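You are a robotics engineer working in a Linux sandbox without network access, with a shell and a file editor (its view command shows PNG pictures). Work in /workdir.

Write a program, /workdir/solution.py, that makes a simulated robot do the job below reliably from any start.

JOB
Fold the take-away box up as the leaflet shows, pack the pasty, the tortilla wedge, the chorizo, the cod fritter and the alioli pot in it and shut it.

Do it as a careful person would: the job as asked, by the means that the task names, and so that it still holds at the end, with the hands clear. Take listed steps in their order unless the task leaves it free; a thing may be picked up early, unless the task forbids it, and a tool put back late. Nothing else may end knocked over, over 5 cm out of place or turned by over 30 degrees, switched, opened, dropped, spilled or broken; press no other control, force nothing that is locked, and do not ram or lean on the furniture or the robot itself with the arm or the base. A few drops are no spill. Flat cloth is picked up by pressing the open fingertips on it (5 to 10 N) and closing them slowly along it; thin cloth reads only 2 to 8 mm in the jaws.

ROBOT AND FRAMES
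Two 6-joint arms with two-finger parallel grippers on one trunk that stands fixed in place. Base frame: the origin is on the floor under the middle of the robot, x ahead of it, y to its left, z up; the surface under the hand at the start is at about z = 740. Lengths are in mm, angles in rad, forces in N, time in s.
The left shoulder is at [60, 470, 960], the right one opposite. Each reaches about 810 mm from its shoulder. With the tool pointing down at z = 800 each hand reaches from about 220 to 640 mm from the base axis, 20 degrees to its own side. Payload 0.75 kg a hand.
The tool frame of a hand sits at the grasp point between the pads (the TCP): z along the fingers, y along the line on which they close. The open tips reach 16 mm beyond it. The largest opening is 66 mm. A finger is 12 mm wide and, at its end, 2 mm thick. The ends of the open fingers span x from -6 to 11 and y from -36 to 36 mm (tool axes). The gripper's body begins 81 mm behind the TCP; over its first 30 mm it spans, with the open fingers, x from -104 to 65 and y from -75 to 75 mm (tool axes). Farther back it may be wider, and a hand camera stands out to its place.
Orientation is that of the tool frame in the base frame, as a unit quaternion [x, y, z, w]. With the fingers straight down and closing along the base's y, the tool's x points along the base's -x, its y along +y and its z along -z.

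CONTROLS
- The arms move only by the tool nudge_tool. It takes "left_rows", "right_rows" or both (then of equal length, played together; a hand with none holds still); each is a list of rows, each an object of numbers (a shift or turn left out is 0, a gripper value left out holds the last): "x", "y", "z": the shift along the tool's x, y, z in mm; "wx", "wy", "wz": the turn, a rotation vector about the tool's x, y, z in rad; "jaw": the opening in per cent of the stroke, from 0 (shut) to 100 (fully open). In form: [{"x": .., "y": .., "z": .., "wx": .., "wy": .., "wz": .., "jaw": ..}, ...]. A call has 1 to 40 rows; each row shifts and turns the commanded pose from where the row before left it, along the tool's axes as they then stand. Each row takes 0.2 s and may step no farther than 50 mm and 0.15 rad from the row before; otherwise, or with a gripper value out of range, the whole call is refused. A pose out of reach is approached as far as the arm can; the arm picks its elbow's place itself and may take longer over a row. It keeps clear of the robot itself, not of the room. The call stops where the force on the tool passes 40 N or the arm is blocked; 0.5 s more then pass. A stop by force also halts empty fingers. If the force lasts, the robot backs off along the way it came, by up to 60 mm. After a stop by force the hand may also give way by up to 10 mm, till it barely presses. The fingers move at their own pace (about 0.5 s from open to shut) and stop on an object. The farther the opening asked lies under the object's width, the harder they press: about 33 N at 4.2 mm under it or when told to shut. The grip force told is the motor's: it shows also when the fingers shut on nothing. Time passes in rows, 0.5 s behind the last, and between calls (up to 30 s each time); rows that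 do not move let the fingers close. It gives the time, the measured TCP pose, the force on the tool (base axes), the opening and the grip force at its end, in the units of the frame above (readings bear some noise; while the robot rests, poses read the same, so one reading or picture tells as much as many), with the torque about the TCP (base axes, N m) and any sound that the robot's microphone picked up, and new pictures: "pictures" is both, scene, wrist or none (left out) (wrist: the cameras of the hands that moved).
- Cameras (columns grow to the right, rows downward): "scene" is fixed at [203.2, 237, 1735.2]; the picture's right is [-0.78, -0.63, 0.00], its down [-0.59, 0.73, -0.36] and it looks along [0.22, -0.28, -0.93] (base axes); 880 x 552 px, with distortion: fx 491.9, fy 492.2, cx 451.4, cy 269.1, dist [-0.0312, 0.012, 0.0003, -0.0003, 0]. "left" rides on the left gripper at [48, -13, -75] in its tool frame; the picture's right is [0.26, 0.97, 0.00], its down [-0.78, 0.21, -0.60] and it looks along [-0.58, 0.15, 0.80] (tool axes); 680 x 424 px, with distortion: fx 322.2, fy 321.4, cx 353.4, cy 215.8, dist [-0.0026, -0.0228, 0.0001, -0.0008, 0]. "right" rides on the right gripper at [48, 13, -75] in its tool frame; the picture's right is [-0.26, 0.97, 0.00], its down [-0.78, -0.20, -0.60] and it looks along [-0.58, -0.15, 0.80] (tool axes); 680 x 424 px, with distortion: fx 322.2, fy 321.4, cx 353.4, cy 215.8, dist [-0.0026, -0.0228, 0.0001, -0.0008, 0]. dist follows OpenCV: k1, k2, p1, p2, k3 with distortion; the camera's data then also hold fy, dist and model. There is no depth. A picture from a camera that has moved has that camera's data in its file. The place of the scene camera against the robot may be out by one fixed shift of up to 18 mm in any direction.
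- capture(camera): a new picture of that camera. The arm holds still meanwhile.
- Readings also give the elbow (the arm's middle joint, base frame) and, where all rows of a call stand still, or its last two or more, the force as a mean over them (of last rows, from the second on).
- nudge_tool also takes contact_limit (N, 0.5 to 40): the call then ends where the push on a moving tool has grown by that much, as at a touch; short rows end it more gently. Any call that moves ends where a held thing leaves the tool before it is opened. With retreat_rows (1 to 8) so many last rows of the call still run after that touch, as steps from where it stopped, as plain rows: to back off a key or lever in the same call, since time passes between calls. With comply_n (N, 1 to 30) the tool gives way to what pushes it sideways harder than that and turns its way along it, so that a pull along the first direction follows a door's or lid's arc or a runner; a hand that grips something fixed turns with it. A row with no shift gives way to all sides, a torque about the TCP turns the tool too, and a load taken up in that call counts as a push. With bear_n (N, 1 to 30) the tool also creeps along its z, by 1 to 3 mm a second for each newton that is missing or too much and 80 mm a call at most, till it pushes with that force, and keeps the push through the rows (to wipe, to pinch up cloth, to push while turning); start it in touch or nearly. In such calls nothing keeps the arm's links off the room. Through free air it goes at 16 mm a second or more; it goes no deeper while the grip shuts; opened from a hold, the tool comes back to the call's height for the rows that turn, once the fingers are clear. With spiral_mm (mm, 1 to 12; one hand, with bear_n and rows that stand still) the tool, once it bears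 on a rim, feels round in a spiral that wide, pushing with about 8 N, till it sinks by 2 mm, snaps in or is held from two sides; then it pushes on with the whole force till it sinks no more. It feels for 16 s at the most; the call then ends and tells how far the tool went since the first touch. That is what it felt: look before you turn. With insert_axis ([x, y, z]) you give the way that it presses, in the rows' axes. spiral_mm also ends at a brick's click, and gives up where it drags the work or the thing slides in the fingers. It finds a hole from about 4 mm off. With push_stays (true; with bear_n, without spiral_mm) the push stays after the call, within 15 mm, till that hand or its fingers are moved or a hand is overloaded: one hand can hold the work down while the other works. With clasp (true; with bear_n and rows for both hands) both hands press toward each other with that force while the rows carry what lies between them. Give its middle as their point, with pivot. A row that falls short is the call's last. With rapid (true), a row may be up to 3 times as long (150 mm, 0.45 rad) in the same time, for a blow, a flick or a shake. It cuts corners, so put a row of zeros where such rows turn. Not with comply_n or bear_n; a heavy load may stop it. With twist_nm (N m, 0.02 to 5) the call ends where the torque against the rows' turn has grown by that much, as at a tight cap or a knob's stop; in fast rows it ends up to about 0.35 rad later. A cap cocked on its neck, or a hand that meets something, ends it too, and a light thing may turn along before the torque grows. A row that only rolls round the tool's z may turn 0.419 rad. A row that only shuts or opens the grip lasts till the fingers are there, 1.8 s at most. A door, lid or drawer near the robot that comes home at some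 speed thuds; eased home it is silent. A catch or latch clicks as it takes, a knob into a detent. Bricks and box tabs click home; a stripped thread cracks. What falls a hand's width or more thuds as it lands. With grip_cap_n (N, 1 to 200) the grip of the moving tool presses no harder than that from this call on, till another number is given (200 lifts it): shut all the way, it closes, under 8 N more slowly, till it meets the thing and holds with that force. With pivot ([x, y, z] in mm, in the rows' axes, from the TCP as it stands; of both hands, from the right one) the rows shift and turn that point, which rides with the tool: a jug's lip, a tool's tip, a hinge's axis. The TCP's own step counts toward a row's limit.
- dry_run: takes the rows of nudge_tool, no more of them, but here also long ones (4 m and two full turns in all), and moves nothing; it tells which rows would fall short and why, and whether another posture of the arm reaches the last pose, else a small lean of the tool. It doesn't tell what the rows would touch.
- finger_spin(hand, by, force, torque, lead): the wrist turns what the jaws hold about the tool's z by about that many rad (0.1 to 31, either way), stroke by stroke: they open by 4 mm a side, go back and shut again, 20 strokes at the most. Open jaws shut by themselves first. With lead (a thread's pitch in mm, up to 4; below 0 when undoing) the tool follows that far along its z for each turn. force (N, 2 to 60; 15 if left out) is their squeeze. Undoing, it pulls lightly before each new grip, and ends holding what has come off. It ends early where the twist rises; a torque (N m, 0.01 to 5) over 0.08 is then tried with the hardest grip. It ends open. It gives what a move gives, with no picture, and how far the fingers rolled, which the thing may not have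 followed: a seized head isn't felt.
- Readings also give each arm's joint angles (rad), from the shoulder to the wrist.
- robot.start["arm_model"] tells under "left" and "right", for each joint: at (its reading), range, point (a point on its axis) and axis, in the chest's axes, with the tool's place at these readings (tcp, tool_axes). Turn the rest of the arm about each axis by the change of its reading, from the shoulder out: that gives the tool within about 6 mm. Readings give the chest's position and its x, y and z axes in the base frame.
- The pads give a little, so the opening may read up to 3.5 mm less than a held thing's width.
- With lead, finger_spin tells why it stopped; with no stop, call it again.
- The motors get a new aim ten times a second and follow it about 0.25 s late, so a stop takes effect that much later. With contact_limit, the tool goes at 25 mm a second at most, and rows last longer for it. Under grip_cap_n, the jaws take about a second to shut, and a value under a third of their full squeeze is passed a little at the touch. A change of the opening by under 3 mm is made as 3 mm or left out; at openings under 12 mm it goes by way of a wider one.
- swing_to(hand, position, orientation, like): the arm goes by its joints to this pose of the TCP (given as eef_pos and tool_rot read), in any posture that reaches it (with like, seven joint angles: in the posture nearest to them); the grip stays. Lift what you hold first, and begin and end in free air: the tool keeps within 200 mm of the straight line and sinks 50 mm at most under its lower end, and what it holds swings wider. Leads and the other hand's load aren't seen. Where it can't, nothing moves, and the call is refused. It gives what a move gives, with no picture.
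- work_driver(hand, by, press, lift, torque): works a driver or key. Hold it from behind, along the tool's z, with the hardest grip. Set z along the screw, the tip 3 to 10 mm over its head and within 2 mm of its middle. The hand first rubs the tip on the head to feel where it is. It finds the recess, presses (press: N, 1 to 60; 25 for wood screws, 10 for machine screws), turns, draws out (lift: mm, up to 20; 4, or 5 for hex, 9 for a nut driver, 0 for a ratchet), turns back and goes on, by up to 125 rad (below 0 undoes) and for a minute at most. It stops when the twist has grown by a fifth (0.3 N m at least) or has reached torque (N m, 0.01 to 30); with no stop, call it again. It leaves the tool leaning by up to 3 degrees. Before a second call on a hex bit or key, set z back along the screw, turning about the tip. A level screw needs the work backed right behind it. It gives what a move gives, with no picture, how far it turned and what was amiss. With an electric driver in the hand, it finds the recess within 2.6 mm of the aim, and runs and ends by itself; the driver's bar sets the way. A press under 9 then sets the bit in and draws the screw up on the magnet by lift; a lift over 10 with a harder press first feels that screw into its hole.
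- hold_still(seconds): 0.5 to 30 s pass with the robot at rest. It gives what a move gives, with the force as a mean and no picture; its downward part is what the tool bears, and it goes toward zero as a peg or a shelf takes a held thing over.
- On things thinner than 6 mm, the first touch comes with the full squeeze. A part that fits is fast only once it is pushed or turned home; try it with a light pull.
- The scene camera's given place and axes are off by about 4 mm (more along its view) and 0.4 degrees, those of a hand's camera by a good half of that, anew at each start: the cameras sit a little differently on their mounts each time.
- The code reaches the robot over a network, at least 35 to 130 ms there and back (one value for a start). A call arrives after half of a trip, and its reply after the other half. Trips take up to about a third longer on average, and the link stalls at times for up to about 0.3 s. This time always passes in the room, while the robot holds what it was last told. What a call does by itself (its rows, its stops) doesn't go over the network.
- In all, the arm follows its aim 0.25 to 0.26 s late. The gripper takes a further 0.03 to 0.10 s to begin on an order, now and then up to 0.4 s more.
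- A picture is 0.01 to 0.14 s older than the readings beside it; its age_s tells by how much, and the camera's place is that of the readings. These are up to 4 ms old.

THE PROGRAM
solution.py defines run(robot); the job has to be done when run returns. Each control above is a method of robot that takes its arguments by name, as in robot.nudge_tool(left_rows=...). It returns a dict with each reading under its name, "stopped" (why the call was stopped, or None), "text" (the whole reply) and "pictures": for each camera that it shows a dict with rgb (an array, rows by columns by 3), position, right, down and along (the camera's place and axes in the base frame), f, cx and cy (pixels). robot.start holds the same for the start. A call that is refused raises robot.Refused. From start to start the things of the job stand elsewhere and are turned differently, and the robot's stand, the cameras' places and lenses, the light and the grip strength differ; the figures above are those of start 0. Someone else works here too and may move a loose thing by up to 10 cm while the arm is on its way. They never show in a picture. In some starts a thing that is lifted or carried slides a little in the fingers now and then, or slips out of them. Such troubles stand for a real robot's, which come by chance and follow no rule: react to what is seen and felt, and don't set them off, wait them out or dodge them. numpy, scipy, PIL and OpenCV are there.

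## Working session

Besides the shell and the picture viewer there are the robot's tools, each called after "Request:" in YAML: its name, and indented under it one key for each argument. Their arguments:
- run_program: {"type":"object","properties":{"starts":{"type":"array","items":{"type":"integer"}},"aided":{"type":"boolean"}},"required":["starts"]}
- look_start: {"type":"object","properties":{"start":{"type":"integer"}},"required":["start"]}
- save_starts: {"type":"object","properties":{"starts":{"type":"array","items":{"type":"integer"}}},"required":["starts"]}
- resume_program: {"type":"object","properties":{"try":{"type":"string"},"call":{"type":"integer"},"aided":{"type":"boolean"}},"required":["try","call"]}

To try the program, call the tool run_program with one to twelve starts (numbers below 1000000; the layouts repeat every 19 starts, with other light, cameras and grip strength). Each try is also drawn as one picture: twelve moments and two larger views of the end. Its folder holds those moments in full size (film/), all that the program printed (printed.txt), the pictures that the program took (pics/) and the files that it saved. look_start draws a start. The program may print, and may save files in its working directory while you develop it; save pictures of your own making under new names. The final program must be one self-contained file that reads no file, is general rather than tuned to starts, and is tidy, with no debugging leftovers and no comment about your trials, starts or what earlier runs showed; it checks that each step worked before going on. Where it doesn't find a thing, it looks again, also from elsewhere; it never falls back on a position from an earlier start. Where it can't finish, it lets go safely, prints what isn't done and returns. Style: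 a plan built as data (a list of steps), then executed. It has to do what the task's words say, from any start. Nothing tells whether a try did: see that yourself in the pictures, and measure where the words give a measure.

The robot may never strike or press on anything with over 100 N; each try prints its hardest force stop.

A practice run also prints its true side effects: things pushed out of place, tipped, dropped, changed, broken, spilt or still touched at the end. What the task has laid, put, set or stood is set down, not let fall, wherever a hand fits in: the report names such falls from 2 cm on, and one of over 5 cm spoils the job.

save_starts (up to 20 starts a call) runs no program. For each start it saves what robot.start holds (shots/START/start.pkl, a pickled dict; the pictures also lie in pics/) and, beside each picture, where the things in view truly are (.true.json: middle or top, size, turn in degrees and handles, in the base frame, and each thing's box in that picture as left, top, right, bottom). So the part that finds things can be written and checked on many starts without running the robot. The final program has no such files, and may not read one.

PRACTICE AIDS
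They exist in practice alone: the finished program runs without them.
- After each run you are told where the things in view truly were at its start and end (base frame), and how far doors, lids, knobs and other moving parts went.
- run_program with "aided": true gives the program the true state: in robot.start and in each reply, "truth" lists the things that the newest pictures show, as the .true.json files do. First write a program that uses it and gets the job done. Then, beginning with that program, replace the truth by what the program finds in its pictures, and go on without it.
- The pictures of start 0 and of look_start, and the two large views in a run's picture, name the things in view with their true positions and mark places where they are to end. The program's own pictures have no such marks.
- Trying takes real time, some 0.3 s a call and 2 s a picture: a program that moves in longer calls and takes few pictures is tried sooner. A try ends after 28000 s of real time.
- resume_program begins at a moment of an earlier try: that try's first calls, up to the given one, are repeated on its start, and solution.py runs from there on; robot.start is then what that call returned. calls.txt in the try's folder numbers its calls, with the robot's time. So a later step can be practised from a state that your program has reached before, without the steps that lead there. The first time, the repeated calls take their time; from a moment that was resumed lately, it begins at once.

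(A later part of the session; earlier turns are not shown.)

```bash
cd /workdir; cat dev/arm.py dev/ctl.py
```

```text
"""Folds the take-away box, packs the five foods in it and shuts it."""
import re
from typing import NamedTuple

import cv2
import numpy as np
from scipy.ndimage import map_coordinates
from scipy.optimize import least_squares
from scipy.spatial.transform import Rotation

# ---------------------------------------------------------------- geometry

EX, EY, EZ = np.eye(3)
TABLE = 740.0
rad = np.radians


class Trouble(Exception):
    """A step can't be done."""


def vec(*v):
    return np.array(v, float)


def unit(v):
    return np.asarray(v, float) / np.linalg.norm(v)


def turn(v):
    return cv2.Rodrigues(np.asarray(v, float))[0]


def turn_vector(R):
    return Rotation.from_matrix(R).as_rotvec()


def rx(a):
    c, s = np.cos(a), np.sin(a)
    return np.array([[1, 0, 0], [0, c, -s], [0, s, c]])


def ry(a):
    c, s = np.cos(a), np.sin(a)
    return np.array([[c, 0, s], [0, 1, 0], [-s, 0, c]])


def rz(a):
    c, s = np.cos(a), np.sin(a)
    return np.array([[c, -s, 0], [s, c, 0], [0, 0, 1]])


def wrap(a):
    return (a + np.pi) % (2 * np.pi) - np.pi


def block_distance(points, low, high):
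    return np.linalg.norm(np.maximum(np.maximum(low - points, points - high), 0), axis=-1)


def axes(z, y):
    """Tool axes with the fingers along z, closing as nearly along y as may be."""
    z = unit(z)
    y = unit(np.asarray(y, float) - z * np.dot(y, z))
    return np.stack([np.cross(y, z), y, z], 1)


def hand(closing, lean=0.0, toward=0.0):
    """Tool axes, in degrees: pointing down and closing along one bearing, then pointed toward another."""
    upright = axes(-EZ, rz(rad(closing)) @ EX)
    return turn(-(rz(rad(toward)) @ EY) * rad(lean)) @ upright


# ---------------------------------------------------------------- the arms

JOINT_RANGE = np.array([[-3.054, 3.054], [-1.815, 1.2217], [0.035, 3.107],
                        [-3.054, 3.054], [-1.8326, 2.199], [-3.054, 3.054]])
UPPER_ARM, FOREARM, WRIST_TO_TCP = vec(59.55, 0, 300), 300.0, 199.7
COMPLIANCE = vec(7.6, 3.2, 3.0, 14, 4.5, 30) / 1000  # rad per N m
OPEN = 66.0


def fingertip(finger, gap):
    """Middle of a fingertip's inner edge in the tool frame; finger is -1, 1, or 0 for the point between."""
    return vec(4.2, finger * max(gap / 2 - 0.4, 0), 16)


def hand_balls(gap):
    """Balls that enclose the hand, in the tool frame: middle and radius."""
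    fingers = [(x, side * (gap / 2 + y), z, r) for side in (-1, 1)
               for x, y, z, r in ((4, 2, 11, 6), (4, 5, -4, 11), (2, 9, -26, 17), (0, 12, -55, 23))]
    body = [(0, y, -103, 30) for y in (-48, 0, 48)] + [(48, y, -80, 22) for y in (-15, 15)]
    return np.array(fingers + body + [(-45, 0, -108, 30), (-78, 0, -108, 28), (0, 0, -150, 40)], float)


class Pose(NamedTuple):
    """A point of the tool (local) is to be at this point, with these axes and this opening, and to push so hard."""
    point: np.ndarray
    axes: np.ndarray
    local: np.ndarray = fingertip(0, 0)
    gap: float = None
    push: np.ndarray = np.zeros(3)


class Arm:
    """One arm: its kinematics, how it differs from its readings, and how it trails its command."""

    def __init__(self, side, reply):
        self.side = side
        model = reply["arm_model"][side]
        self.shoulder = vec(*model["point"][1]) + np.round(reply["chest position"], -1)
        self.signs = vec(-1, 1, 1, -1, 1, -1) if side == "left" else np.ones(6)
        self.errors = np.zeros(15)  # joint offsets, shift of the base, shift and turn of the camera
        self.read(reply)
        self.take_command(self.q)

    def read(self, reply):
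        self.gap = reply[self.side + "_finger_gap"]
        self.force = vec(*reply[self.side + "_wrist_force"])
        R = Rotation.from_quat(reply[self.side + "_tool_rot"]).as_matrix()
        listed = vec(*reply[self.side + "_joint angles"])[[0, 1, 3, 4, 5, 6]] * self.signs
        q = self.inverse(vec(*reply[self.side + "_eef_pos"]), R, listed[4] < 0)
        self.q = q if q is not None and np.abs(q - listed).max() < 0.03 else listed

    def chain(self, q):
        """Points on the six axes, their directions, and the tool's pose."""
        waist = rz(q[0])
        upper = waist @ ry(q[1])
        fore = upper @ ry(q[2])
        rolled = fore @ rz(q[3])
        R = rolled @ ry(q[4]) @ rz(q[5])
        elbow = self.shoulder + upper @ UPPER_ARM
        wrist = elbow + fore[:, 2] * FOREARM
        points = [self.shoulder, self.shoulder, elbow, wrist, wrist, wrist]
        directions = [EZ, waist[:, 1], waist[:, 1], fore[:, 2], rolled[:, 1], R[:, 2]]
        return points, directions, wrist + R[:, 2] * WRIST_TO_TCP, R

    def forward(self, q):
        return self.chain(q)[2:]

    def inverse(self, p, R, flipped=False):
        w = p - R[:, 2] * WRIST_TO_TCP - self.shoulder
        length, crook = np.linalg.norm(UPPER_ARM), np.arctan2(UPPER_ARM[0], UPPER_ARM[2])
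        cosine = (w @ w - length ** 2 - FOREARM ** 2) / (2 * length * FOREARM)
        if abs(cosine) > 1:
            return None
        bend = np.arccos(cosine)
        q0 = np.arctan2(w[1], w[0])
        q1 = (np.arctan2(np.hypot(w[0], w[1]), w[2]) - crook
              - np.arctan2(FOREARM * np.sin(bend), length + FOREARM * cosine))
        M = (rz(q0) @ ry(q1 + bend + crook)).T @ R
        q3, q4, q5 = np.arctan2(M[1, 2], M[0, 2]), np.arccos(np.clip(M[2, 2], -1, 1)), np.arctan2(M[2, 1], -M[2, 0])
        if flipped:
            q3, q4, q5 = wrap(q3 + np.pi), -q4, wrap(q5 + np.pi)
        return vec(q0, q1, bend + crook, q3, q4, q5)

    def pose(self, q=None, errors=None):
        """Where the tool truly is at these readings."""
        e = self.errors if errors is None else errors
        p, R = self.forward((self.q if q is None else q) + e[:6])
        return p + e[6:9], R

    def point(self, local):
        p, R = self.pose()
        return p + R @ local

    def balls(self, q, gap):
        points, _, p, R = self.chain(q + self.errors[:6])
        local = hand_balls(gap)
        middles = np.vstack([p + local[:, :3] @ R.T, np.linspace(points[3], points[2], 5)])
        return middles + self.errors[6:9], np.r_[local[:, 3], [40] * 5]

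    def solve(self, p, R):
        """The readings that put the tool truly there, or None where the joints can't do it."""
        q = self.inverse(p - self.errors[6:9], R)
        if q is None:
            return None
        q = q - self.errors[:6]
        inside = np.minimum(q - JOINT_RANGE[:, 0], JOINT_RANGE[:, 1] - q).min() > 0.04
        return q if inside and q[2] > 0.35 and q[4] > 0.12 else None

    def reach(self, p, R):
        q = self.solve(p, R)
        if q is None:
            raise Trouble(f"the {self.side} hand can't reach {np.round(p)}")
        return q

    def lag(self, q):
        """Reading minus command, per joint, while it turns forward and while it turns backward."""
        points, directions, _, R = self.chain(q)
        elbow, wrist = points[2], points[3]
        masses = [(0.79, 0.3 * self.shoulder + 0.7 * elbow), (0.73, 0.37 * elbow + 0.63 * wrist),
                  (0.72, wrist + 91 * R[:, 2] - 12 * R[:, 0])]
        out = np.cross(directions[1], EZ)
        shoulder = sum(m * (c - self.shoulder) @ out for m, c in masses) * 9.81e-3
        bend = sum(m * (c - elbow) @ out for m, c in masses[1:]) * 9.81e-3
        roll = 0.08 * np.cross(masses[2][1] - wrist, -EZ) @ directions[3]
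        return (vec(-3, 1.5 + 0.5 * shoulder, -4 + bend, roll - 3, -3.8, -2.5) / 1000,
                vec(3, 4 + 4.25 * shoulder, -1.2 + 5.9 * max(bend, 0), roll + 3, 3.8, 2.5) / 1000)

    def strain(self, q, point, push):
        """How far the joints give when the tool pushes at this point."""
        points, directions = self.chain(q)[:2]
        return COMPLIANCE * [d @ np.cross(point - a, push) / 1000 for a, d in zip(points, directions)]

    def plan(self, q, point=None, push=np.zeros(3)):
        """The joint command under which the soft joints run on to these readings and push so hard."""
        strained = q if point is None else q + self.strain(q, point, push)
        self.heading = np.clip(self.heading + (strained - self.strained) / 0.003, 0, 1)
        self.aim, self.strained, self.pushed_at, self.push = q, strained, point, push
        ahead, behind = self.lag(strained)
        return strained - behind + self.heading * (behind - ahead)

    def take_command(self, q):
        """Notes a joint command that was reached by other means than a known path."""
        ahead, behind = self.lag(q)
        self.command, self.aim, self.strained, self.pushed_at, self.push = q, self.q, self.q, None, np.zeros(3)
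        self.heading = np.clip((behind - (self.q - q)) / (behind - ahead), 0, 1)

    def step(self, command):
        """The shift and turn from the present command to this one, in the tool's axes."""
        (p, R), (P, Q) = self.forward(self.command), self.forward(command)
        return R.T @ (P - p), turn_vector(R.T @ Q)

    def row(self, command, gap):
        row = dict(zip(("x", "y", "z", "wx", "wy", "wz"), map(float, np.concatenate(self.step(command)))))
        if gap is not None:
            row["jaw"] = float(np.clip(gap / OPEN * 100, 0, 100))
        self.command = command
        return row


STAND = vec(-400, -900, 0), vec(170, 900, 833)
TRAY_SIDE = vec(230, -400, 0), vec(670, -90, 777)
LEAFLET = 600.0  # its foot is no nearer than this, and it leans back


class Rig:
    """The robot: moves its arms and takes its pictures."""

    def __init__(self, robot):
        self.robot = robot
        self.arms = {side: Arm(side, robot.start) for side in ("left", "right")}
        self.left, self.right = self.arms.values()
        self.reply = robot.start

    def call(self, name, **arguments):
        self.reply = getattr(self.robot, name)(**arguments)
        for arm in self.arms.values():
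            arm.read(self.reply)
        return self.reply

    def anchor(self, arm):
        """Gives the arm an absolute command where it stands, so that the rows have a known origin."""
        q = arm.q - sum(arm.lag(arm.q)) / 2
        p, R = arm.forward(q)
        like = np.insert(q * arm.signs, 2, 0.0)
        self.call("swing_to", hand=arm.side, position=p.tolist(), like=like.tolist(),
                  orientation=Rotation.from_matrix(R).as_quat().tolist())
        arm.take_command(q)

    def play(self, paths, loose=False, **options):
        """Runs each arm along its path of (joint readings, point that pushes, push, opening).

        With loose, it is no mishap that the card slips from between the fingers.
        """
        first, last = 0, len(next(iter(paths.values())))
        while first < last:
            rows, marks = {arm: [] for arm in paths}, []
            while first < last and len(marks) < 37:
                commands = {arm: arm.plan(*path[first][:3]) for arm, path in paths.items()}
                sizes = [np.linalg.norm(arm.step(command), axis=1) / (47, 0.14) for arm, command in commands.items()]
                count = int(np.max(sizes)) + 1
                for arm, command in commands.items():
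                    rows[arm] += [arm.row(q, paths[arm][first][3]) for q in np.linspace(arm.command, command, count + 1)[1:]]
                marks += [first] * count
                first += 1
            reply = self.call("nudge_tool", **{arm.side + "_rows": rows[arm] for arm in paths}, **options)
            stop = reply["stopped"] or next((reply[key] for key in reply if "out of reach" in key), None)
            if not stop:
                continue
            idle = {arm: [(arm.aim, arm.pushed_at, arm.push, None)] * 2 for arm in self.arms.values() if arm not in paths}
            for arm in self.arms.values():  # a stop drops the commands of both arms
                self.anchor(arm)
            if idle:
                self.play(idle, loose=True)
            if not (loose and "left the tool" in stop):
                raise Trouble(stop)
            row = re.search(r"row (\d+)", stop)
            first = marks[min(int(row[1]), len(marks)) - 1 if row else 0]

    def together(self, moves, step=20.0, **options):
        """Moves each tool straight through its poses, in step with the other."""
        paths = {arm: [] for arm in moves}
        now = {arm: (*arm.pose(arm.aim), arm.push) for arm in moves}
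        for poses in zip(*moves.values()):
            count = 1
            for (p, R, before), (target, Q, local, _, push) in zip(now.values(), poses):
                count = max(count, np.linalg.norm(target - p - R @ local) / step, np.linalg.norm(push - before) / 7,
                            np.linalg.norm(turn_vector(R.T @ Q)) * max(150 / step, 9))
            count = int(np.ceil(count))
            for arm, (target, Q, local, gap, push) in zip(moves, poses):
                p, R, before = now[arm]
                start, swing = p + R @ local, turn_vector(R.T @ Q)
                for t in np.arange(1, count + 1) / count:
                    S, point, force = R @ turn(swing * t), start + (target - start) * t, before + (push - before) * t
                    q = arm.reach(point - S @ local, S)
                    paths[arm].append((q, point, force, gap))
                now[arm] = target - Q @ local, Q, push
        self.play(paths, **options)

    def line(self, arm, poses, **options):
        self.together({arm: poses}, **options)

    def clearance(self, arm, gap, box, fingers=True):
        """A function that tells, for a list of postures, how far the arm keeps from all that is known to be there."""
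        other = self.right if arm is self.left else self.left
        middles, radii = other.balls(other.q, other.gap)
        card = box.distances() if box else None

        def measure(postures):
            points, sizes = map(np.concatenate, zip(*(arm.balls(q, gap) for q in postures)))
            rooms = [points[:, 2] - TABLE, (LEAFLET - points[:, 0] + 0.36 * (points[:, 2] - TABLE)) * 0.94,
                     block_distance(points, *STAND), block_distance(points, *TRAY_SIDE),
                     (np.linalg.norm(points[:, None] - middles, axis=2) - radii).min(1),
                     block_distance(points, arm.shoulder - 130 * EZ, arm.shoulder + 30 * EZ) - 100]
            room = np.min(rooms + ([card(points)] if card else []), 0) - sizes
            return room.reshape(len(postures), -1)[:, 0 if fingers else 8:].min(1)

        return measure

    def ease(self, arm, poses):
        """How far these poses keep from the arm's limits and from obstacles: 1 is ample, and under 0 won't do."""
        path = [arm.solve(pose.point - pose.axes @ pose.local, pose.axes) for pose in poses]
        if any(q is None for q in path):
            return -np.inf
        q = np.array(path)
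        limits = np.minimum(q - JOINT_RANGE[:, 0], JOINT_RANGE[:, 1] - q).min()
        return min(limits / 0.2, (q[:, 2].min() - 0.35) / 0.2, (q[:, 4].min() - 0.15) / 0.3,
                   (0.8 - np.abs(np.diff(q, axis=0)).max(initial=0)) / 0.3, self.clearance(arm, 30, None, False)(q).min() / 20)

    def travel(self, arm, pose, box):
        """Goes through free air, joint by joint evenly, and by way of other postures where something is in the way."""
        start, goal = arm.aim, arm.reach(pose.point - pose.axes @ pose.local, pose.axes)
        measure = self.clearance(arm, max(arm.gap, pose.gap or 0), box)
        ends = measure([start, goal])

        def postures(vias):
            corners, path = [start, *vias, goal], []
            for a, b in zip(corners, corners[1:]):
                count = int(np.ceil(max(np.abs(b - a)[:3].sum() / 0.07, np.abs(b - a)[3:].sum() / 0.1, 1)))
                path += list(np.linspace(a, b, count + 1)[1:])
            return path

        def shortfall(path):
            rows = np.arange(1, len(path) + 1)
            wanted = np.minimum(np.minimum(ends[0] - 2 + 2 * rows, ends[1] - 2 + 2 * (len(path) - rows)), 35)
            return (wanted - measure(path)).max()

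        def drawn(q):
            p, R = arm.pose(q)
            ways = [arm.solve(p + up * EZ - back * R[:, 2], R) for up, back in ((50, 0), (110, 0), (0, 60), (170, 0))]
            return [way for way in ways if way is not None] + [q - lift * vec(0, 1, 0, 0, 0, 0) for lift in (0.2, 0.4)]

        firsts, lasts = drawn(start), drawn(goal)
        routes = [[]] + [[q] for q in firsts + lasts] + [[a, b] for a in firsts for b in lasts]
        routes += [[a, (a + b) / 2 - vec(0, lift, 0, 0, 0, 0), b] for a in firsts for b in lasts for lift in (0.25, 0.5)]
        best, least = None, np.inf
        for path in sorted(map(postures, routes), key=len):
            short = shortfall(path) if np.min(path, 0)[1] > -1.2 else np.inf
            if short < least:
                best, least = path, short
            if least <= 0:
                break
        if least > 25:
            raise Trouble(f"the {arm.side} hand finds no free way")
        self.play({arm: [(q, None, np.zeros(3), pose.gap) for q in best]})

    def picture(self, camera):
        return self.robot.capture(camera=camera)["pictures"][camera]
```

```bash
cd /workdir; cat dev/box.py dev/fold.py
```

```text
# ---------------------------------------------------------------- the box

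CARD = 3.0


def mirrored(half):
    return half + [(-x, y) for x, y in reversed(half)]


def blank_panels():
    """Each panel of the flat blank: its parent, a point on its crease, the way out from there, and its outline.

    The origin is the middle of the floor; y points to the front wall and x to the far side.
    """
    panels = {
        "floor": (None, (0, 0), (0, 1), mirrored([(96.5, 101.5), (96.5, -101.5)])),
        "front": ("floor", (0, 101.5), (0, 1), mirrored([(97, 149.5), (97, 101.5)])),
        "rim": ("front", (0, 149.5), (0, 1), mirrored([(93, 156.3), (93, 149.5)])),
        "liner": ("rim", (0, 156.3), (0, 1),
                  mirrored([(37, 203), (38, 206), (70, 206), (71, 203), (91, 203), (93, 156.3)])),
        "back": ("floor", (0, -101.5), (0, -1), mirrored([(96.5, -101.5), (96.5, -149.5)])),
        "lid": ("back", (0, -149.5), (0, -1), mirrored([(92, -149.5), (92, -342.5)])),
        "flap": ("lid", (0, -342.5), (0, -1), mirrored([(89, -342.5), (76, -382.5)])),
    }
    paired = {
        "side": ("floor", (96.5, 0), (1, 0), [(96.5, 100), (144.5, 100), (144.5, -100), (96.5, -100)]),
        "front ear": ("side", (121, 98), (0, 1), [(99, 158), (133, 158), (143, 138), (143, 98), (99, 98)]),
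        "back ear": ("side", (121, -98), (0, -1), [(99, -98), (143, -98), (143, -134), (133, -154), (99, -154)]),
        "wing": ("lid", (92, -255), (1, 0),
                 [(92, -154), (105, -160.5), (116, -171), (132, -198), (132, -321), (92, -337)]),
    }
    for where, sign in (("near ", -1), ("far ", 1)):
        for name, (parent, point, out, outline) in paired.items():
            flip = vec(sign, 1)
            panels[where + name] = (where + parent if parent in paired else parent, flip * point, flip * out,
                                    (flip * outline)[::sign])
    return {name: (parent, vec(*point, CARD / 2), vec(*out, 0), np.array(outline, float))
            for name, (parent, point, out, outline) in panels.items()}


PANELS = blank_panels()


class Box:
    """Where the floor of the box is, and how far each crease is folded, in degrees."""

    def __init__(self, p, R, folds=None):
        self.p, self.R, self.folds = p, R, dict(folds or {})

    @property
    def yaw(self):
        return np.degrees(np.arctan2(self.R[1, 0], self.R[0, 0]))

    def lying(self, x, y, yaw):
        return Box(vec(x, y, TABLE), rz(rad(yaw)), self.folds)

    def folded(self, folds):
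        return Box(self.p, self.R, {**self.folds, **folds})

    def tipped(self, point, axis, angle):
        """The box turned as a whole about a line of its own."""
        R = self.R @ turn(axis * rad(angle))
        return Box(self.p + (self.R - R) @ point, R, self.folds)

    def frame(self, panel="floor"):
        """The shift and turn that take this panel from the flat drawing to its place."""
        parent, point, out, _ = PANELS[panel]
        if parent is None:
            return self.p, self.R
        p, R = self.frame(parent)
        fold = turn(np.cross(out, EZ) * rad(self.folds.get(panel, 0)))
        return p + R @ (point - fold @ point), R @ fold

    def place(self, point, panel="floor"):
        p, R = self.frame(panel)
        return p + np.asarray(point, float) @ R.T

    def distances(self):
        """A function that tells how far points are from the card."""
        slabs = [(*self.frame(name), outline.min(0), outline.max(0)) for name, (*_, outline) in PANELS.items()]

        def measure(points):
            nearest = np.full(len(points), np.inf)
            for p, R, low, high in slabs:
                local = (points - p) @ R
                nearest = np.minimum(nearest, block_distance(local, np.r_[low, 0], np.r_[high, CARD]))
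            return nearest

        return measure


def steps(*marks, by=5.0):
    """Values that run from each mark to the next in even steps, without the first."""
    return np.concatenate([np.linspace(a, b, int(abs(b - a) / by) + 2)[1:] for a, b in zip(marks, marks[1:])])


class Crease:
    """The plane across a crease, for one hand: out runs toward the free edge of the unfolded panel."""

    def __init__(self, box, panel, inner, shift=(0, 0, 0)):
        parent, point, out, _ = PANELS[panel]
        self.origin = box.place(point + shift, parent)
        R = box.frame(parent)[1]
        self.out, self.up, self.inner = R @ out, R[:, 2], inner

    def way(self, angle):
        return np.cos(rad(angle)) * self.out + np.sin(rad(angle)) * self.up

    def on(self, angle, r, lift=0.0):
        """A point of the panel, r from the crease and lift above its middle plane."""
        return self.origin + r * self.way(angle) + lift * self.way(angle + 90)

    def tool(self, angle):
        """Jaws across the crease, the fingers pointing at it along the panel as folded by this angle."""
        return axes(-self.way(angle), self.inner * self.way(angle + 90))


class Grip(NamedTuple):
    """A hold on the faces of a panel: where the fingertips lie on the flat blank, and where they point."""
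    panel: str
    spot: tuple
    bearing: float
    inner: int

    def pose(self, box, back=0.0, gap=None, push=np.zeros(3)):
        p, R = box.frame(self.panel)
        tool = R @ axes(rz(rad(self.bearing)) @ EX, self.inner * EZ)
        return Pose(p + R @ vec(*self.spot, CARD / 2) - back * tool[:, 2], tool, gap=gap, push=push)


FLAP = Grip("flap", (0, -355), 90, 1)


def slide(rig, arm, box, goal, closing=0):
    """Presses both fingertips on the floor of the box and takes it along to the goal."""

    def pose(b, z, press=0):
        return Pose(b.place(z * EZ), hand(b.yaw + closing), gap=OPEN, push=-press * EZ)

    rig.travel(arm, pose(box, 75), box)
    rig.line(arm, [pose(box, 10)], step=15)
    rig.line(arm, [pose(box, CARD), pose(box, CARD, 12)], step=3)
    rig.line(arm, [pose(goal, CARD, 12)], step=10)
    rig.line(arm, [pose(goal, CARD), pose(goal, 10), pose(goal, 75)], step=15)


def lift_lid(rig, box, top=58, x=-20):
    """The left hand holds the back wall down while one right finger bears on the end of the flap and raises it."""
    left, right = rig.left, rig.right

    def pin(z, press=0):
        return Pose(box.place((x, -125, z)), box.R @ hand(180, 33, -90), vec(-0.6, 0, 16), OPEN, -press * EZ)

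    rig.travel(left, pin(70), box)
    rig.line(left, [pin(12)], step=15)
    rig.line(left, [pin(CARD), pin(CARD, 22)], step=3)
    crease, length = Crease(box, "lid", 1, (x, 0, 0)), 233

    def tip(angle, back=-2, lift=-1.0, down=0, push=0, tool=None):
        return Pose(crease.on(angle, length + back, lift), crease.tool(tool or 77 - angle / 3), fingertip(-1, OPEN), OPEN,
                    -down * EZ - push * crease.way(angle))

    rig.travel(right, tip(0, 10, 80), box)
    rig.line(right, [tip(0, 10, 8)], step=15)
    rig.line(right, [tip(0, 8), tip(0, 8, down=16)], step=3)
    rig.line(right, [tip(0, down=16)] + [tip(0, down=d, push=19) for d in (16, 13, 10, 7, 4, 2, 0)]
             + [tip(a, push=19) for a in np.r_[steps(0, 3, by=1), steps(3, 29, by=2.5)]], step=12); say('raised', right)
    rig.line(right, [tip(a, push=19) for a in steps(29, 9, by=4)] + [tip(9), tip(9, 14), tip(0, 14, 4, tool=55)]); say('back', right)

    def hook(a):
        return tip(a, np.interp(a, (0, 40), (-6, -26)), tool=np.interp(a, (20, 60), (55, 42)))

    rig.line(right, [tip(0, -6, 4, tool=55)] + [hook(a) for a in steps(0, top, by=4)]); say('top', right)
    rig.line(right, [hook(a) for a in steps(top, 20, by=6)], step=30)
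    rig.line(right, [FLAP.pose(box.folded({"lid": 27, "flap": 8}), gap=g) for g in (OPEN, 0, 0, 0)], grip_cap_n=200); say('held', right)
    rig.line(left, [pin(CARD), pin(10), pin(90)], step=15); say('lid', right)
    return box.folded({"lid": 27, "flap": 8})


def rolled(box, edge, angle):
    """The box rolled about a lengthwise edge that stays on the table."""
    return box.tipped(vec(edge, 0, 0), EY * np.sign(edge), angle)


def take_askew(rig, box, grip, edge, folds, roll=27, skew=32):
    """The right hand rolls the box to bring a panel off the table; the left takes it and both lay the box down again."""
    left, right = rig.left, rig.right
    rig.line(right, [FLAP.pose(rolled(box, edge, a)) for a in steps(0, roll)]); fresh(); say('rolled', right)

    def at(tilt, angle, **options):
        return grip.pose(rolled(box, edge, tilt).folded(folds(angle)), **options)

    rig.travel(left, at(roll - 2, skew, back=75, gap=OPEN), rolled(box, edge, roll))
    rig.line(left, [at(roll - 2, skew)], step=15); say('around')
    rig.line(left, [at(roll - 2, skew, gap=0)] * 4, grip_cap_n=200, pictures='both'); say('shut')
    tilts = steps(roll - 2, 0, by=3)
    rig.together({left: [at(a, skew + (roll - 2 - a) * 1.4) for a in tilts],
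                  right: [FLAP.pose(rolled(box, edge, a)) for a in tilts]}, step=30); say('laid')
    return skew + (roll - 2) * 1.4


def fold_side(rig, box, grip, edge):
    arm = rig.left

    def at(angle, **options):
        return grip.pose(box.folded({grip.panel: angle}), **options)

    angle = take_askew(rig, box, grip, edge, lambda a: {grip.panel: a})
    rig.line(arm, [at(a, push=-3 * EZ) for a in steps(angle, 141)], step=30); say('over')
    rig.call('hold_still', seconds=3)
    rig.line(arm, [at(a) for a in steps(141, 84, by=7)], step=30)
    rig.line(arm, [at(84, gap=30)] * 2 + [at(82, back=80)]); say('free')
    return box.folded({grip.panel: 81})


def drag(rig, box, x, y, yaw=0):
    goal = box.lying(x, y, yaw)
    rig.line(rig.right, [FLAP.pose(goal)], step=15)
    return goal


NEAR = Grip("near side", (-123, 0), 15, 1)
FAR = Grip("far side", (124, 40), 205, 1)


def fold_ear(rig, box, grip, top=155, wait=3):
    arm = rig.left

    def at(angle, **options):
        return grip.pose(box.folded({grip.panel: angle}), **options)

    rig.travel(arm, at(0, back=50, gap=40), box)
    rig.line(arm, [at(0)], step=15)
    rig.line(arm, [at(0, gap=0)] * 3 + [at(a) for a in steps(0, top, by=6)], step=30); say('over'); rig.call('hold_still', seconds=wait)
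    rig.line(arm, [at(a) for a in steps(top, 100, by=6)] + [at(92, gap=26), at(85), at(85, back=50)], step=30); say('free')
    return box.folded({grip.panel: 84})


EARS = [Grip("far back ear", (126, -128), 180, 1), Grip("far front ear", (126, 128), 180, -1),
        Grip("near front ear", (-126, 128), 0, -1), Grip("near back ear", (-126, -128), 0, 1)]

LINER = Grip("liner", (0, 182), -90, -1)


def front(wall, rim, liner):
    return {"front": wall, "rim": rim, "liner": liner}


def raise_front(rig, box, roll=25):
    left, right = rig.left, rig.right

    def at(wall, rim, liner, along=0, down=0, tilt=0, **options):
        shape = rolled(box, -96.5, tilt).folded(front(wall, rim, liner))
        return LINER.pose(shape, push=-along * shape.frame("front")[1][:, 1] - down * EZ, **options)

    def sweep(a, b, count):
        return [at(*values) for values in np.linspace(a, b, count + 1)[1:]]

    rig.line(right, [FLAP.pose(rolled(box, -96.5, a)) for a in steps(0, roll)]); fresh(); say('rolled', right)
    first = 11, 13, 11, 0, 0, roll - 2
    rig.travel(left, at(*first, back=75, gap=OPEN), rolled(box, -96.5, roll))
    rig.line(left, [at(*first)], step=15); say('around')
    rig.line(left, [at(*first, gap=0)] * 4, grip_cap_n=200, pictures='both'); say('shut')
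    laid = 24, 32, 13, 14, 0, 0
    rig.line(left, sweep(first, (15, 14, 12, 10, 0, roll - 2), 2))
    rig.together({left: sweep((15, 14, 12, 10, 0, roll - 2), laid, 8),
                  right: [FLAP.pose(rolled(box, -96.5, a)) for a in np.linspace(roll - 2, 0, 9)[1:]]}, step=30); say('laid')
    box = box.folded({"lid": 52})
    rig.line(right, [FLAP.pose(box.folded({"lid": a})) for a in steps(27, 52)], step=30)
    keys = [laid[:5], (38, 74, 14, 12, 0), (14, 118, 14, 8, 3), (30, 104, 10, 10, 0), (66, 76, 5, 10, 0), (34, 70, 5, 0, 0)]
    for a, b in zip(keys, keys[1:]):
        rig.line(left, sweep(a, b, int(np.abs(np.subtract(b, a)).max() / 5) + 1), step=30); say(str(b))
        if b[1] > 110:
            rig.call('hold_still', seconds=3)
    rig.line(left, [at(32, 70, 5, gap=30)] * 2 + [at(32, 70, 5, back=60)], step=30); say('free')
    return box.folded(front(30, 70, 4))


def roll_over(rig, box, x=0):
    arm = rig.left

    def outer(wall, height):
        return box.folded({"front": wall}).place((x, 101.5 + height, 0), "front")

    def tool(lean):
        return box.R @ axes(rx(-rad(lean)) @ -EZ, EY)

    def behind(wall, push=0, back=0):
        R = tool(4)
        return Pose(outer(wall, 49) + (np.interp(wall, (30, 90), (9, 10)) - back) * R[:, 2], R, fingertip(1, OPEN), OPEN,
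                    -push * (box.R[:, 1] + 0.25 * EZ))

    def astride(wall, depth, lean, gap, down, inward):
        return Pose(outer(wall, 48 - depth), tool(lean), fingertip(1, gap), gap, -inward * box.R[:, 1] - down * EZ)

    start = box.folds["front"]
    ready = behind(start)._replace(point=behind(start).point + 8 * box.R[:, 1])
    rig.travel(arm, ready._replace(point=ready.point + 70 * EZ), box)
    rig.line(arm, [ready] + [behind(w, 7 * min((w - start) / 30, 1)) for w in steps(start, 80)], step=12); say('A')
    keys = [(80, 8, 4, OPEN, 2, 7), (80, 8, 52, OPEN, 2, 7), (80, 8, 52, 42, 2, 6), (77, 8, 10, 42, 7, 2), (90, 8, 10, 42, 7, 12),
            (90, 8, 40, 50, 2, 12), (90, 9, 10, 48, 5, 10)]
    for a, b in zip(keys, keys[1:]):
        count = int(np.abs(np.subtract(b, a) / vec(3, 3, 6, 5, 4, 4)).max()) + 1
        rig.line(arm, [astride(*values) for values in np.linspace(a, b, count + 1)[1:]], loose=True); say(str(b))

    def swung(y, z, lean, down, inward, gap=None):
        tip = box.place((x, y, z))
        g = (103 - y) * np.cos(rad(lean)) + max(-lean - 5.5, 0) * 0.017 * (49.5 - z)
        return Pose(tip, tool(lean), fingertip(-1, g), g if gap is None else gap, -inward * box.R[:, 1] - down * EZ)

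    keys = [(55.5, 47, 10, 5, 10), (58, 34, 2, 12, 8), (62, 25, -4, 16, 7), (68, 18, -7, 16, 6), (73, 12, -7, 14, 6), (74, 4, -7, 12, 6), (82, 4, -7, 2, 4), (93, 4, -7, 0, 3)]
    for a, b in zip(keys, keys[1:]):
        rig.line(arm, [swung(*values) for values in np.linspace(a, b, 5)[1:]], loose=True); say(str(b)); print('    tip', (arm.point(fingertip(-1, arm.gap)) - box.p) @ box.R)
    rig.line(arm, [swung(*keys[-1], gap=0)] * 6, pictures='both', loose=True); say('E')
    end = astride(90, 37, 0, 9, 0, 0)
    end = end._replace(gap=30, point=end.point - 4.5 * box.R[:, 1], local=fingertip(0, 0))
    rig.line(arm, [end] * 3); say('open')
    rig.line(arm, [end._replace(point=end.point + 80 * EZ)]); say('out')
    return box.folded(front(90, 90, 90))


def press_home(rig, box):
    arm = rig.left

    def pose(z, press=0):
        return Pose(box.place((0, 95.5, z)), box.R @ hand(0), gap=OPEN, push=-press * EZ)

    rig.travel(arm, pose(95), box)
    rig.line(arm, [pose(60), pose(53)], step=6); say('touch')
    for press in (10, 20, 28, 34):
        rig.line(arm, [pose(51, press)]); say(str(press))
    rig.line(arm, [pose(53), pose(62), pose(110)], step=15); say('off')
```

```bash
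cd /workdir; cat dev/lid.py dev/dbg.py dev/e11.py dev/e9.py dev/e6.py dev/fake.py dev/f4.py build.sh
```

```text
def pin(rig, arm, box, y, lean=28, press=24):
    """Holds the floor down with both fingertips, leaning away from the lid."""

    def pose(closing, z, force=0):
        R = box.R @ hand(closing, lean, -90)
        return Pose(box.place((0, y, z)), R, vec(-0.6 if R[2, 0] > 0 else 8.9, 0, 16), OPEN, -force * EZ)

    closing = max((0, 180), key=lambda c: rig.ease(arm, [pose(c, 0), pose(c, 0)]))
    rig.travel(arm, pose(closing, 80), box)
    rig.line(arm, [pose(closing, 12)], step=15)
    rig.line(arm, [pose(closing, CARD), pose(closing, CARD, press)], step=3)


def unpin(rig, arm):
    p, R = arm.pose(arm.aim)
    rig.line(arm, [Pose(p + up * EZ, R, np.zeros(3)) for up in (0, 8, 85)], step=15)


def raise_back(rig, box):
    right = rig.right

    def at(wall, lid, flap, **options):
        return FLAP.pose(box.folded({"back": wall, "lid": lid, "flap": flap}), **options)

    pin(rig, rig.left, box, -30); say('pinned')
    keys = [(0, 52, 8), (25, 36, 0), (58, 25, -4), (30, 31, 0)]
    for a, b in zip(keys, keys[1:]):
        rig.line(right, [at(*values) for values in np.linspace(a, b, 9)[1:]]); say(str(b), right)
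        if b[0] > 50:
            rig.call("hold_still", seconds=3)
    rig.line(right, [at(*keys[-1], gap=OPEN)] * 3 + [at(*keys[-1], back=45)], loose=True); say('free', right)
    box = box.folded({"back": 30, "lid": 31, "flap": 0})
    unpin(rig, rig.left)
    rig.travel(right, Pose(vec(340, -330, 960), hand(90)), box)
    return box


def turn_round(rig, box, x, y, yaw):
    arm = rig.left

    def at(b, z, gap=None):
        return Pose(b.place((97, -45, z)), b.R @ hand(SIGN), gap=gap)

    rig.travel(arm, at(box, 90, 40), box)
    rig.line(arm, [at(box, 24)], step=15)
    rig.line(arm, [at(box, 24, 0)] * 3, grip_cap_n=200); say('shut')
    way = [box.lying(*np.add(np.multiply((box.p[0], box.p[1], box.yaw), 1 - t), np.multiply((x, y, yaw), t))
                     + (20 * np.sin(np.pi * t), 0, 0)) for t in np.linspace(0, 1, 25)]
    rig.line(arm, [at(b, 27) for b in way]); say('turned')
    box = way[-1]
    rig.line(arm, [at(box, 24)] + [at(box, 24, 40)] * 3 + [at(box, 95)], step=15); say('free')
    return box


SIGN = 180


def slanted(panel, edge, bearing, inner, depth=23):
    return Grip(panel, tuple(vec(*edge) + depth * vec(np.cos(rad(bearing)), np.sin(rad(bearing)))), bearing, inner)


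def wing_grips(where, sign):
    return [(slanted(where + " wing", (sign * (126 + slant / 7.5), -323), 90 + sign * slant, inner), top)
            for slant, top in ((15, 132),) for inner in (1, -1)]


FLAP_GRIPS = [(slanted("flap", (x, -382.5), 90 + slant, inner), top)
              for top in (138, 125) for slant in (30, 20, 40) for x in (-45, 0) for inner in (1, -1)]


def fold_on_lid(rig, box, choices):
    arm = rig.left

    def merit(choice):
        grip, top = choice
        poses = [grip.pose(box, back=45)] + [grip.pose(box.folded({grip.panel: a})) for a in steps(0, top, by=10)]
        return min(rig.ease(arm, poses), 1) + top / 25

    grip, top = max(choices, key=merit); print('ease %.1f' % (merit((grip, top)) - top / 25))

    def at(angle, **options):
        return grip.pose(box.folded({grip.panel: angle}), **options)

    rig.travel(arm, at(0, back=45, gap=50), box)
    rig.line(arm, [at(0)], step=15)
    rig.line(arm, [at(0, gap=0)] * 3); say('shut')
    rig.line(arm, [at(a) for a in steps(0, top, by=5)], step=30); say('over')
    rig.call("hold_still", seconds=3)
    rest = 0.55 * top
    rig.line(arm, [at(a) for a in steps(top, rest + 8, by=6)] + [at(rest + 4, gap=30), at(rest), at(rest, back=50)],
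             step=30, loose=True); say('free')
    return box.folded({grip.panel: rest})


def carry(rig, arm, box, goal):
    """Takes the pinned box along over the table."""
    p, R = arm.pose(arm.aim)
    swing = goal.R @ box.R.T
    rig.line(arm, [Pose(goal.p + swing @ (p - box.p), swing @ R, np.zeros(3), push=arm.push * share) for share in (0.7, 1)], step=10)
    return goal


def sweep(make, keys, per):
    """Poses made from values that run evenly from each key to the next."""
    poses = []
    for a, b in zip(keys, keys[1:]):
        count = int(np.abs(np.subtract(b, a) / per).max()) + 1
        poses += [make(*values) for values in np.linspace(a, b, count + 1)[1:]]
    return poses


def nip_wing(rig, box, where, sign, top=164):
    """Takes the wing and the lid by their outer faces and presses the crease between them."""
    arm, wing = rig.left, where + " wing"

    def poses(slant, inner):
        def at(angle, wide, back):
            shape = box.folded({wing: angle})
            a, b = shape.place((sign * 120, -300, -wide), wing), shape.place((sign * 64, -300, -wide), "lid")
            down, inward = shape.frame("lid")[1][:, 1], unit((a + b) / 2 - shape.place((sign * 92, -300, CARD / 2), "lid"))
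            R = axes(np.cos(rad(slant)) * down + np.sin(rad(slant)) * inward, inner * (a - b))
            return Pose((a + b) / 2 - back * R[:, 2], R, gap=min(np.linalg.norm(a - b) + 0.8, OPEN))

        rest = box.folds[wing]
        return ([at(rest, 12, 70)], sweep(at, [(rest, 12, 70), (rest, 12, 0), (rest, 0, 0), (top, 0, 0)], (5, 4, 15)),
                sweep(at, [(top, 0, 0), (100, 3, 0), (92, 12, 0), (92, 12, 70)], (12, 6, 25)))

    choice = max(((slant, inner) for slant in (22,) for inner in (1, -1)),
                 key=lambda c: min(rig.ease(arm, sum(poses(*c), [])), 1) + c[0] / 40)
    (ready,), fold, leave = poses(*choice); print(choice, rig.ease(arm, fold))
    rig.travel(arm, ready, box)
    rig.line(arm, fold, step=30, loose=True); say('nipped')
    rig.call("hold_still", seconds=3)
    rig.line(arm, leave, step=30, loose=True); say('free')
    return box.folded({wing: 91})

import pickle, os
np.set_printoptions(precision=1,suppress=True,linewidth=200)
SHORT={'right side':'sideN','left side':'sideF','right front ear':'earNf','left front ear':'earFf','right back ear':'earNb','left back ear':'earFb','front wall':'front','wall top':'top','inner wall':'inner','back wall':'back','lid':'lid','right lid wing':'wingN','left lid wing':'wingF','lid flap':'flap'}
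class Spy:
    """Logs each call; keeps the latest truth."""
    def __init__(s,robot,start=None):
        s.r=robot; s.start=start or robot.start; s.Refused=robot.Refused; s.log=[]; s.ang={}; s.n=0; s.box=None; s.things={}; s.see(robot.start)
    def see(s,r):
        s.fresh={}
        for t in r.get('truth',[]):
            s.things[t['name']]=t
            if t['name']=='take-away box': s.box=t
            if 'now' in t and t['name'][14:] in SHORT: s.ang[SHORT[t['name'][14:]]]=s.fresh[SHORT[t['name'][14:]]]=t['now']
        if any(w in r.get('text','') for w in ('sound','heard','click','thud')): print('   SOUND',[l for l in r['text'].split('\n') if any(w in l for w in ('sound','heard','click','thud'))],[k for k in r if 'sound' in k or 'heard' in k])
    def __getattr__(s,name):
        def f(**k):
            r=getattr(s.r,name)(**k); s.n+=1; s.see(r); s.log.append((name,k,{a:b for a,b in r.items() if a!='pictures'})); return r
        return f
    def frame(s): return np.r_[s.box['centre'][:2],TABLE],rz(rad(s.box['yaw']-180))
    def state(s): return (f"#{s.n} box {[int(x) for x in s.box['centre']]} y{s.box['yaw']:.0f} t{s.box['tilt']:.0f} " if s.box else f'#{s.n} ')+' '.join(f"{k}={v:.0f}{'' if k in s.fresh else '?'}" for k,v in s.ang.items() if abs(v)>1.9 and k in s.fresh and k not in G.get('hide',()))
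def checkpoint(spy,rig,name,extra=None):
    pickle.dump(dict(n=spy.n,arms=rig.arms and {k:a.__dict__ for k,a in rig.arms.items()},ang=spy.ang,extra=extra),open(f'ck_{name}.pkl','wb')); print('CHECKPOINT',name,spy.n)
def begin(robot,ck=None,start=0):
    spy=Spy(robot)
    if 'arm_model' not in robot.start: spy.start=dict(robot.start,arm_model=pickle.load(open('/workdir/shots/0/start.pkl','rb'))['arm_model'])
    rig=Rig(spy); extra=None
    if ck:
        d=pickle.load(open('/workdir/runs/'+ck,'rb')); spy.n=d['n']; spy.ang={**d['ang'],**spy.ang}; extra=d['extra']
        for k,a in d['arms'].items():
            arm=rig.arms[k]; arm.__dict__.update(a)
            if isinstance(arm.command,tuple): arm.command=arm.inverse(*arm.command); arm.pushed_at=arm.point(fingertip(0,0))
    elif start is not None:
        for k,e in pickle.load(open('/workdir/dev/errs.pkl','rb'))[start].items(): rig.arms[k].errors=e
    return spy,rig,extra
G={}
LONG={'sideN':'near side','sideF':'far side','earNf':'near front ear','earFf':'far front ear','earNb':'near back ear','earFb':'far back ear','top':'rim','inner':'liner','wingN':'near wing','wingF':'far wing'}
def say(tag,arm=None):
    spy,rig=G['spy'],G['rig']; arm=arm or G.get('arm') or rig.left
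    print(tag,spy.state(),'| gap',arm.gap,'F',np.round(arm.force).astype(int),'gf %.0f'%rig.reply[arm.side+'_gripper_force'],'err',np.round(arm.pose()[0]-arm.pose(arm.aim)[0]).astype(int))
def truebox():
    spy=G['spy']; b=spy.box
    return Box(None,None,{LONG.get(k,k):v for k,v in spy.ang.items()}).lying(b['centre'][0],b['centre'][1],(b['yaw']%360)-180)
_begin=begin
def begin(*a,**k):
    r=_begin(*a,**k); G['spy'],G['rig']=r[:2]; return r
def fresh():
    G['rig'].call('nudge_tool',left_rows=[{}],pictures='scene')
def which(robot):
    for s in (0,13,16):
        if np.allclose(pickle.load(open(f'/workdir/shots/{s}/start.pkl','rb'))['left_eef_pos'],robot.start['left_eef_pos'],atol=3): return s
def _pitch():
    fresh(); z=G['spy'].box['centre'][2]; return np.degrees(np.arcsin((z-741.5)/149.5))
def _where(box,pitch):
    b=truebox(); d=149.5*(1-np.cos(rad(pitch))); return Box(b.place((0,d,0)),b.R,box.folds)
G['pitch'],G['where']=_pitch,_where
def look(name='scene'): G['rig'].picture(name)
def seen_floated():
    pitch=_pitch(); return _where(truebox(),pitch),pitch
def seen(box):
    fresh(); t=truebox(); return Box(t.p,t.R,box.folds)
def seen_lid(b):
    b=seen(b); a=G['spy'].ang; return b.folded({'back':a['back'],'lid':a['lid']})
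def run(robot):
    spy,rig,f=begin(robot,ck='070_start0/ck_moved.pkl'); L,R=rig.left,rig.right
    G['hide']=('earFf','earNf','top','inner','front','sideN','sideF','earNb','earFb')
    try:
        rig.anchor(L); rig.anchor(R); b=seen_lid(Box(None,None,f))
        b=shut(rig,b); rig.call('hold_still',seconds=10); fresh(); say('end')
    except Trouble as e: print(e)
    finally: pickle.dump(spy.log,open('log.pkl','wb'))
def fine(tag):
    a=G['spy'].fresh; print(tag,{k:a.get(k) for k in('front','top','inner','sideN')},'gap',G['rig'].left.gap,G['rig'].reply['left_gripper_force'],np.round(G['rig'].left.force))
def run(robot):
    spy,rig,f=begin(robot,ck='061_start0/ck_rolled.pkl'); L,R=rig.left,rig.right
    G['hide']=('flap','lid','earNb','earFb')
    try:
        b=seen(Box(None,None,f))
        def at(z,lean,gap,down=0): return Pose(b.place((0,98.3,z)),b.R@axes(rx(-rad(lean))@-EZ,EY),gap=gap,push=-down*EZ)
        rig.travel(L,at(90,-3,30),b); rig.line(L,[at(12,-3,30)],step=12); fine('down')
        rig.line(L,[at(12,-3,0)]*7,grip_cap_n=6,loose=True); fine('cap6')
        rig.call('hold_still',seconds=3); fine('held')
        rig.line(L,[at(12,-3,0)]*5,grip_cap_n=12,loose=True); fine('cap12')
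        rig.call('hold_still',seconds=3); fine('held')
        rig.line(L,[at(12,-3,0)]*5,grip_cap_n=200,loose=True); fine('cap200')
        rig.line(L,[at(12,-3,0)]*5,grip_cap_n=8,loose=True); fine('cap8')
        rig.line(L,[at(12,-3,0,12)]*5,loose=True); fine('down12')
        rig.line(L,[at(12,-3,30)]*4,loose=True,grip_cap_n=200); fine('open')
        rig.line(L,[at(90,-3,30)]); fine('out')
        rig.call('hold_still',seconds=20); fine('held')
        checkpoint(spy,rig,'home',b.folds)
    except Trouble as e: print(e)
    finally: pickle.dump(spy.log,open('log.pkl','wb'))
def run(robot):
    spy,rig,_=begin(robot,start=which(robot)); L,R=rig.left,rig.right
    try:
        rig.anchor(L); rig.anchor(R)
        b=truebox(); slide(rig,L,b,b.lying(380,350,-3)); fresh()
        b=lift_lid(rig,truebox())
        G['hide']=('flap','lid'); checkpoint(spy,rig,'lid',b.folds)
        b=seen(drag(rig,b,425,320))
        b=fold_side(rig,b,NEAR,144.5); b=iron_side(rig,seen(b),'near side')
        b=seen(drag(rig,b,350,335))
        b=fold_side(rig,b,FAR,-96.5); b=iron_side(rig,seen(b),'far side')
        b=seen(drag(rig,b,390,330))
        for g in EARS: b=fold_ear(rig,seen(b),g)
        b=seen(drag(rig,b,400,300))
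        G['hide']+=('earNb','earFb'); checkpoint(spy,rig,'ears',b.folds)
        b=raise_front(rig,b); look(); b=seen(b); say('front')
        checkpoint(spy,rig,'front',b.folds)
        b=roll_over(rig,b); look()
        checkpoint(spy,rig,'rolled',b.folds)
    except Trouble as e: print(e)
    finally: pickle.dump(spy.log,open('log.pkl','wb'))
"""Offline reach and clearance check: python3 fake.py  (after build)"""
import pickle,sys,numpy as np
ns={}; exec(open('/workdir/solution.py').read(),ns); globals().update(ns)
start=pickle.load(open('/workdir/shots/0/start.pkl','rb'))
BODY=np.array([(x,y,z) for x,y in ((-25,75),(-25,-75),(25,75),(25,-75),(-104,25),(-104,-25),(65,30),(65,-30)) for z in (-81,-111)],float)
class Fake(Rig):
    def __init__(s):
        s.robot=type('R',(),dict(start=start)); Rig.__init__(s,s.robot); s.reset()
    def reset(s): s.m={}
    def anchor(s,a): pass
    def play(s,paths,free=False,**o):
        for arm,path in paths.items(): s.play1(arm,path)
    def play1(s,arm,path):
        m=s.m.setdefault(arm.side,dict(jump=0,table=1e9,stand=1e9,reach=0,q4=9,lim=9,xmax=0))
        for q,_,_,g in path:
            p,R=arm.forward(q); B=p+BODY@R.T
            m['jump']=max(m['jump'],np.abs(q-arm.aim).max()); m['table']=min(m['table'],B[:,2].min()-740); m['stand']=min(m['stand'],np.maximum(B[:,0]-170,B[:,2]-833).min())
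            m['reach']=max(m['reach'],np.linalg.norm(p-R[:,2]*WRIST_TO_TCP-arm.shoulder)); m['q4']=min(m['q4'],q[4]); m['lim']=min(m['lim'],np.minimum(q-JOINT_RANGE[:,0],JOINT_RANGE[:,1]-q).min())
            m['xmax']=max(m['xmax'],(B[:,0]-.36*(B[:,2]-740)).max())
            arm.aim=arm.q=q; m['rows']=m.get('rows',0)+1
            if g is not None: arm.gap=g
        arm.push=path[-1][2]
        return True
def check(name,f,*a,**k):
    rig.reset()
    try: r=f(*a,**k)
    except Trouble as e: print(name,'TROUBLE',e); r=None
    for side,m in rig.m.items(): print(name,side,' '.join(f'{k} {v:.2f}' if abs(v)<9 else f'{k} {v:.0f}' for k,v in m.items()))
    return r
ns['fresh']=ns['say']=lambda *a,**k:None; ns['print']=lambda *a,**k:None
rig=Fake(); L,Rr=rig.left,rig.right
from fake import *
rig.call=lambda *a,**k:None
ns['look']=lambda *a:None; ns['print']=print; ns['G']={'spy':type('S',(),dict(ang={'lid':60}))}
BASE={'near side':89,'far side':89,'near front ear':90,'far front ear':90,'near back ear':84,'far back ear':84,'front':90,'rim':85,'liner':95,'back':19,'lid':22}
b=Box(None,None,BASE).lying(395,30,-180)
rig.travel(Rr,Pose(vec(340,-330,960),hand(90)),None); rig.travel(L,Pose(vec(340,400,1000),hand(90)),None)
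check('pin',pin,rig,Rr,b,-30)

for w in (('near',-1),('far',1)):
    b=check('swing',fold_on_lid,rig,b,wing_grips(*w)); b=check('nip',nip_wing,rig,b,*w)
b=check('flap',fold_on_lid,rig,b,FLAP_GRIPS)
b=check('carry',carry,rig,Rr,b,b.lying(370,25,-180)); unpin(rig,Rr)
check('shut',shut,rig,b)
#!/bin/bash
cd /workdir/dev; cat "$@" | grep -v "^from \(kin\|vis\|box\|lib\) import" > ../solution.py
```

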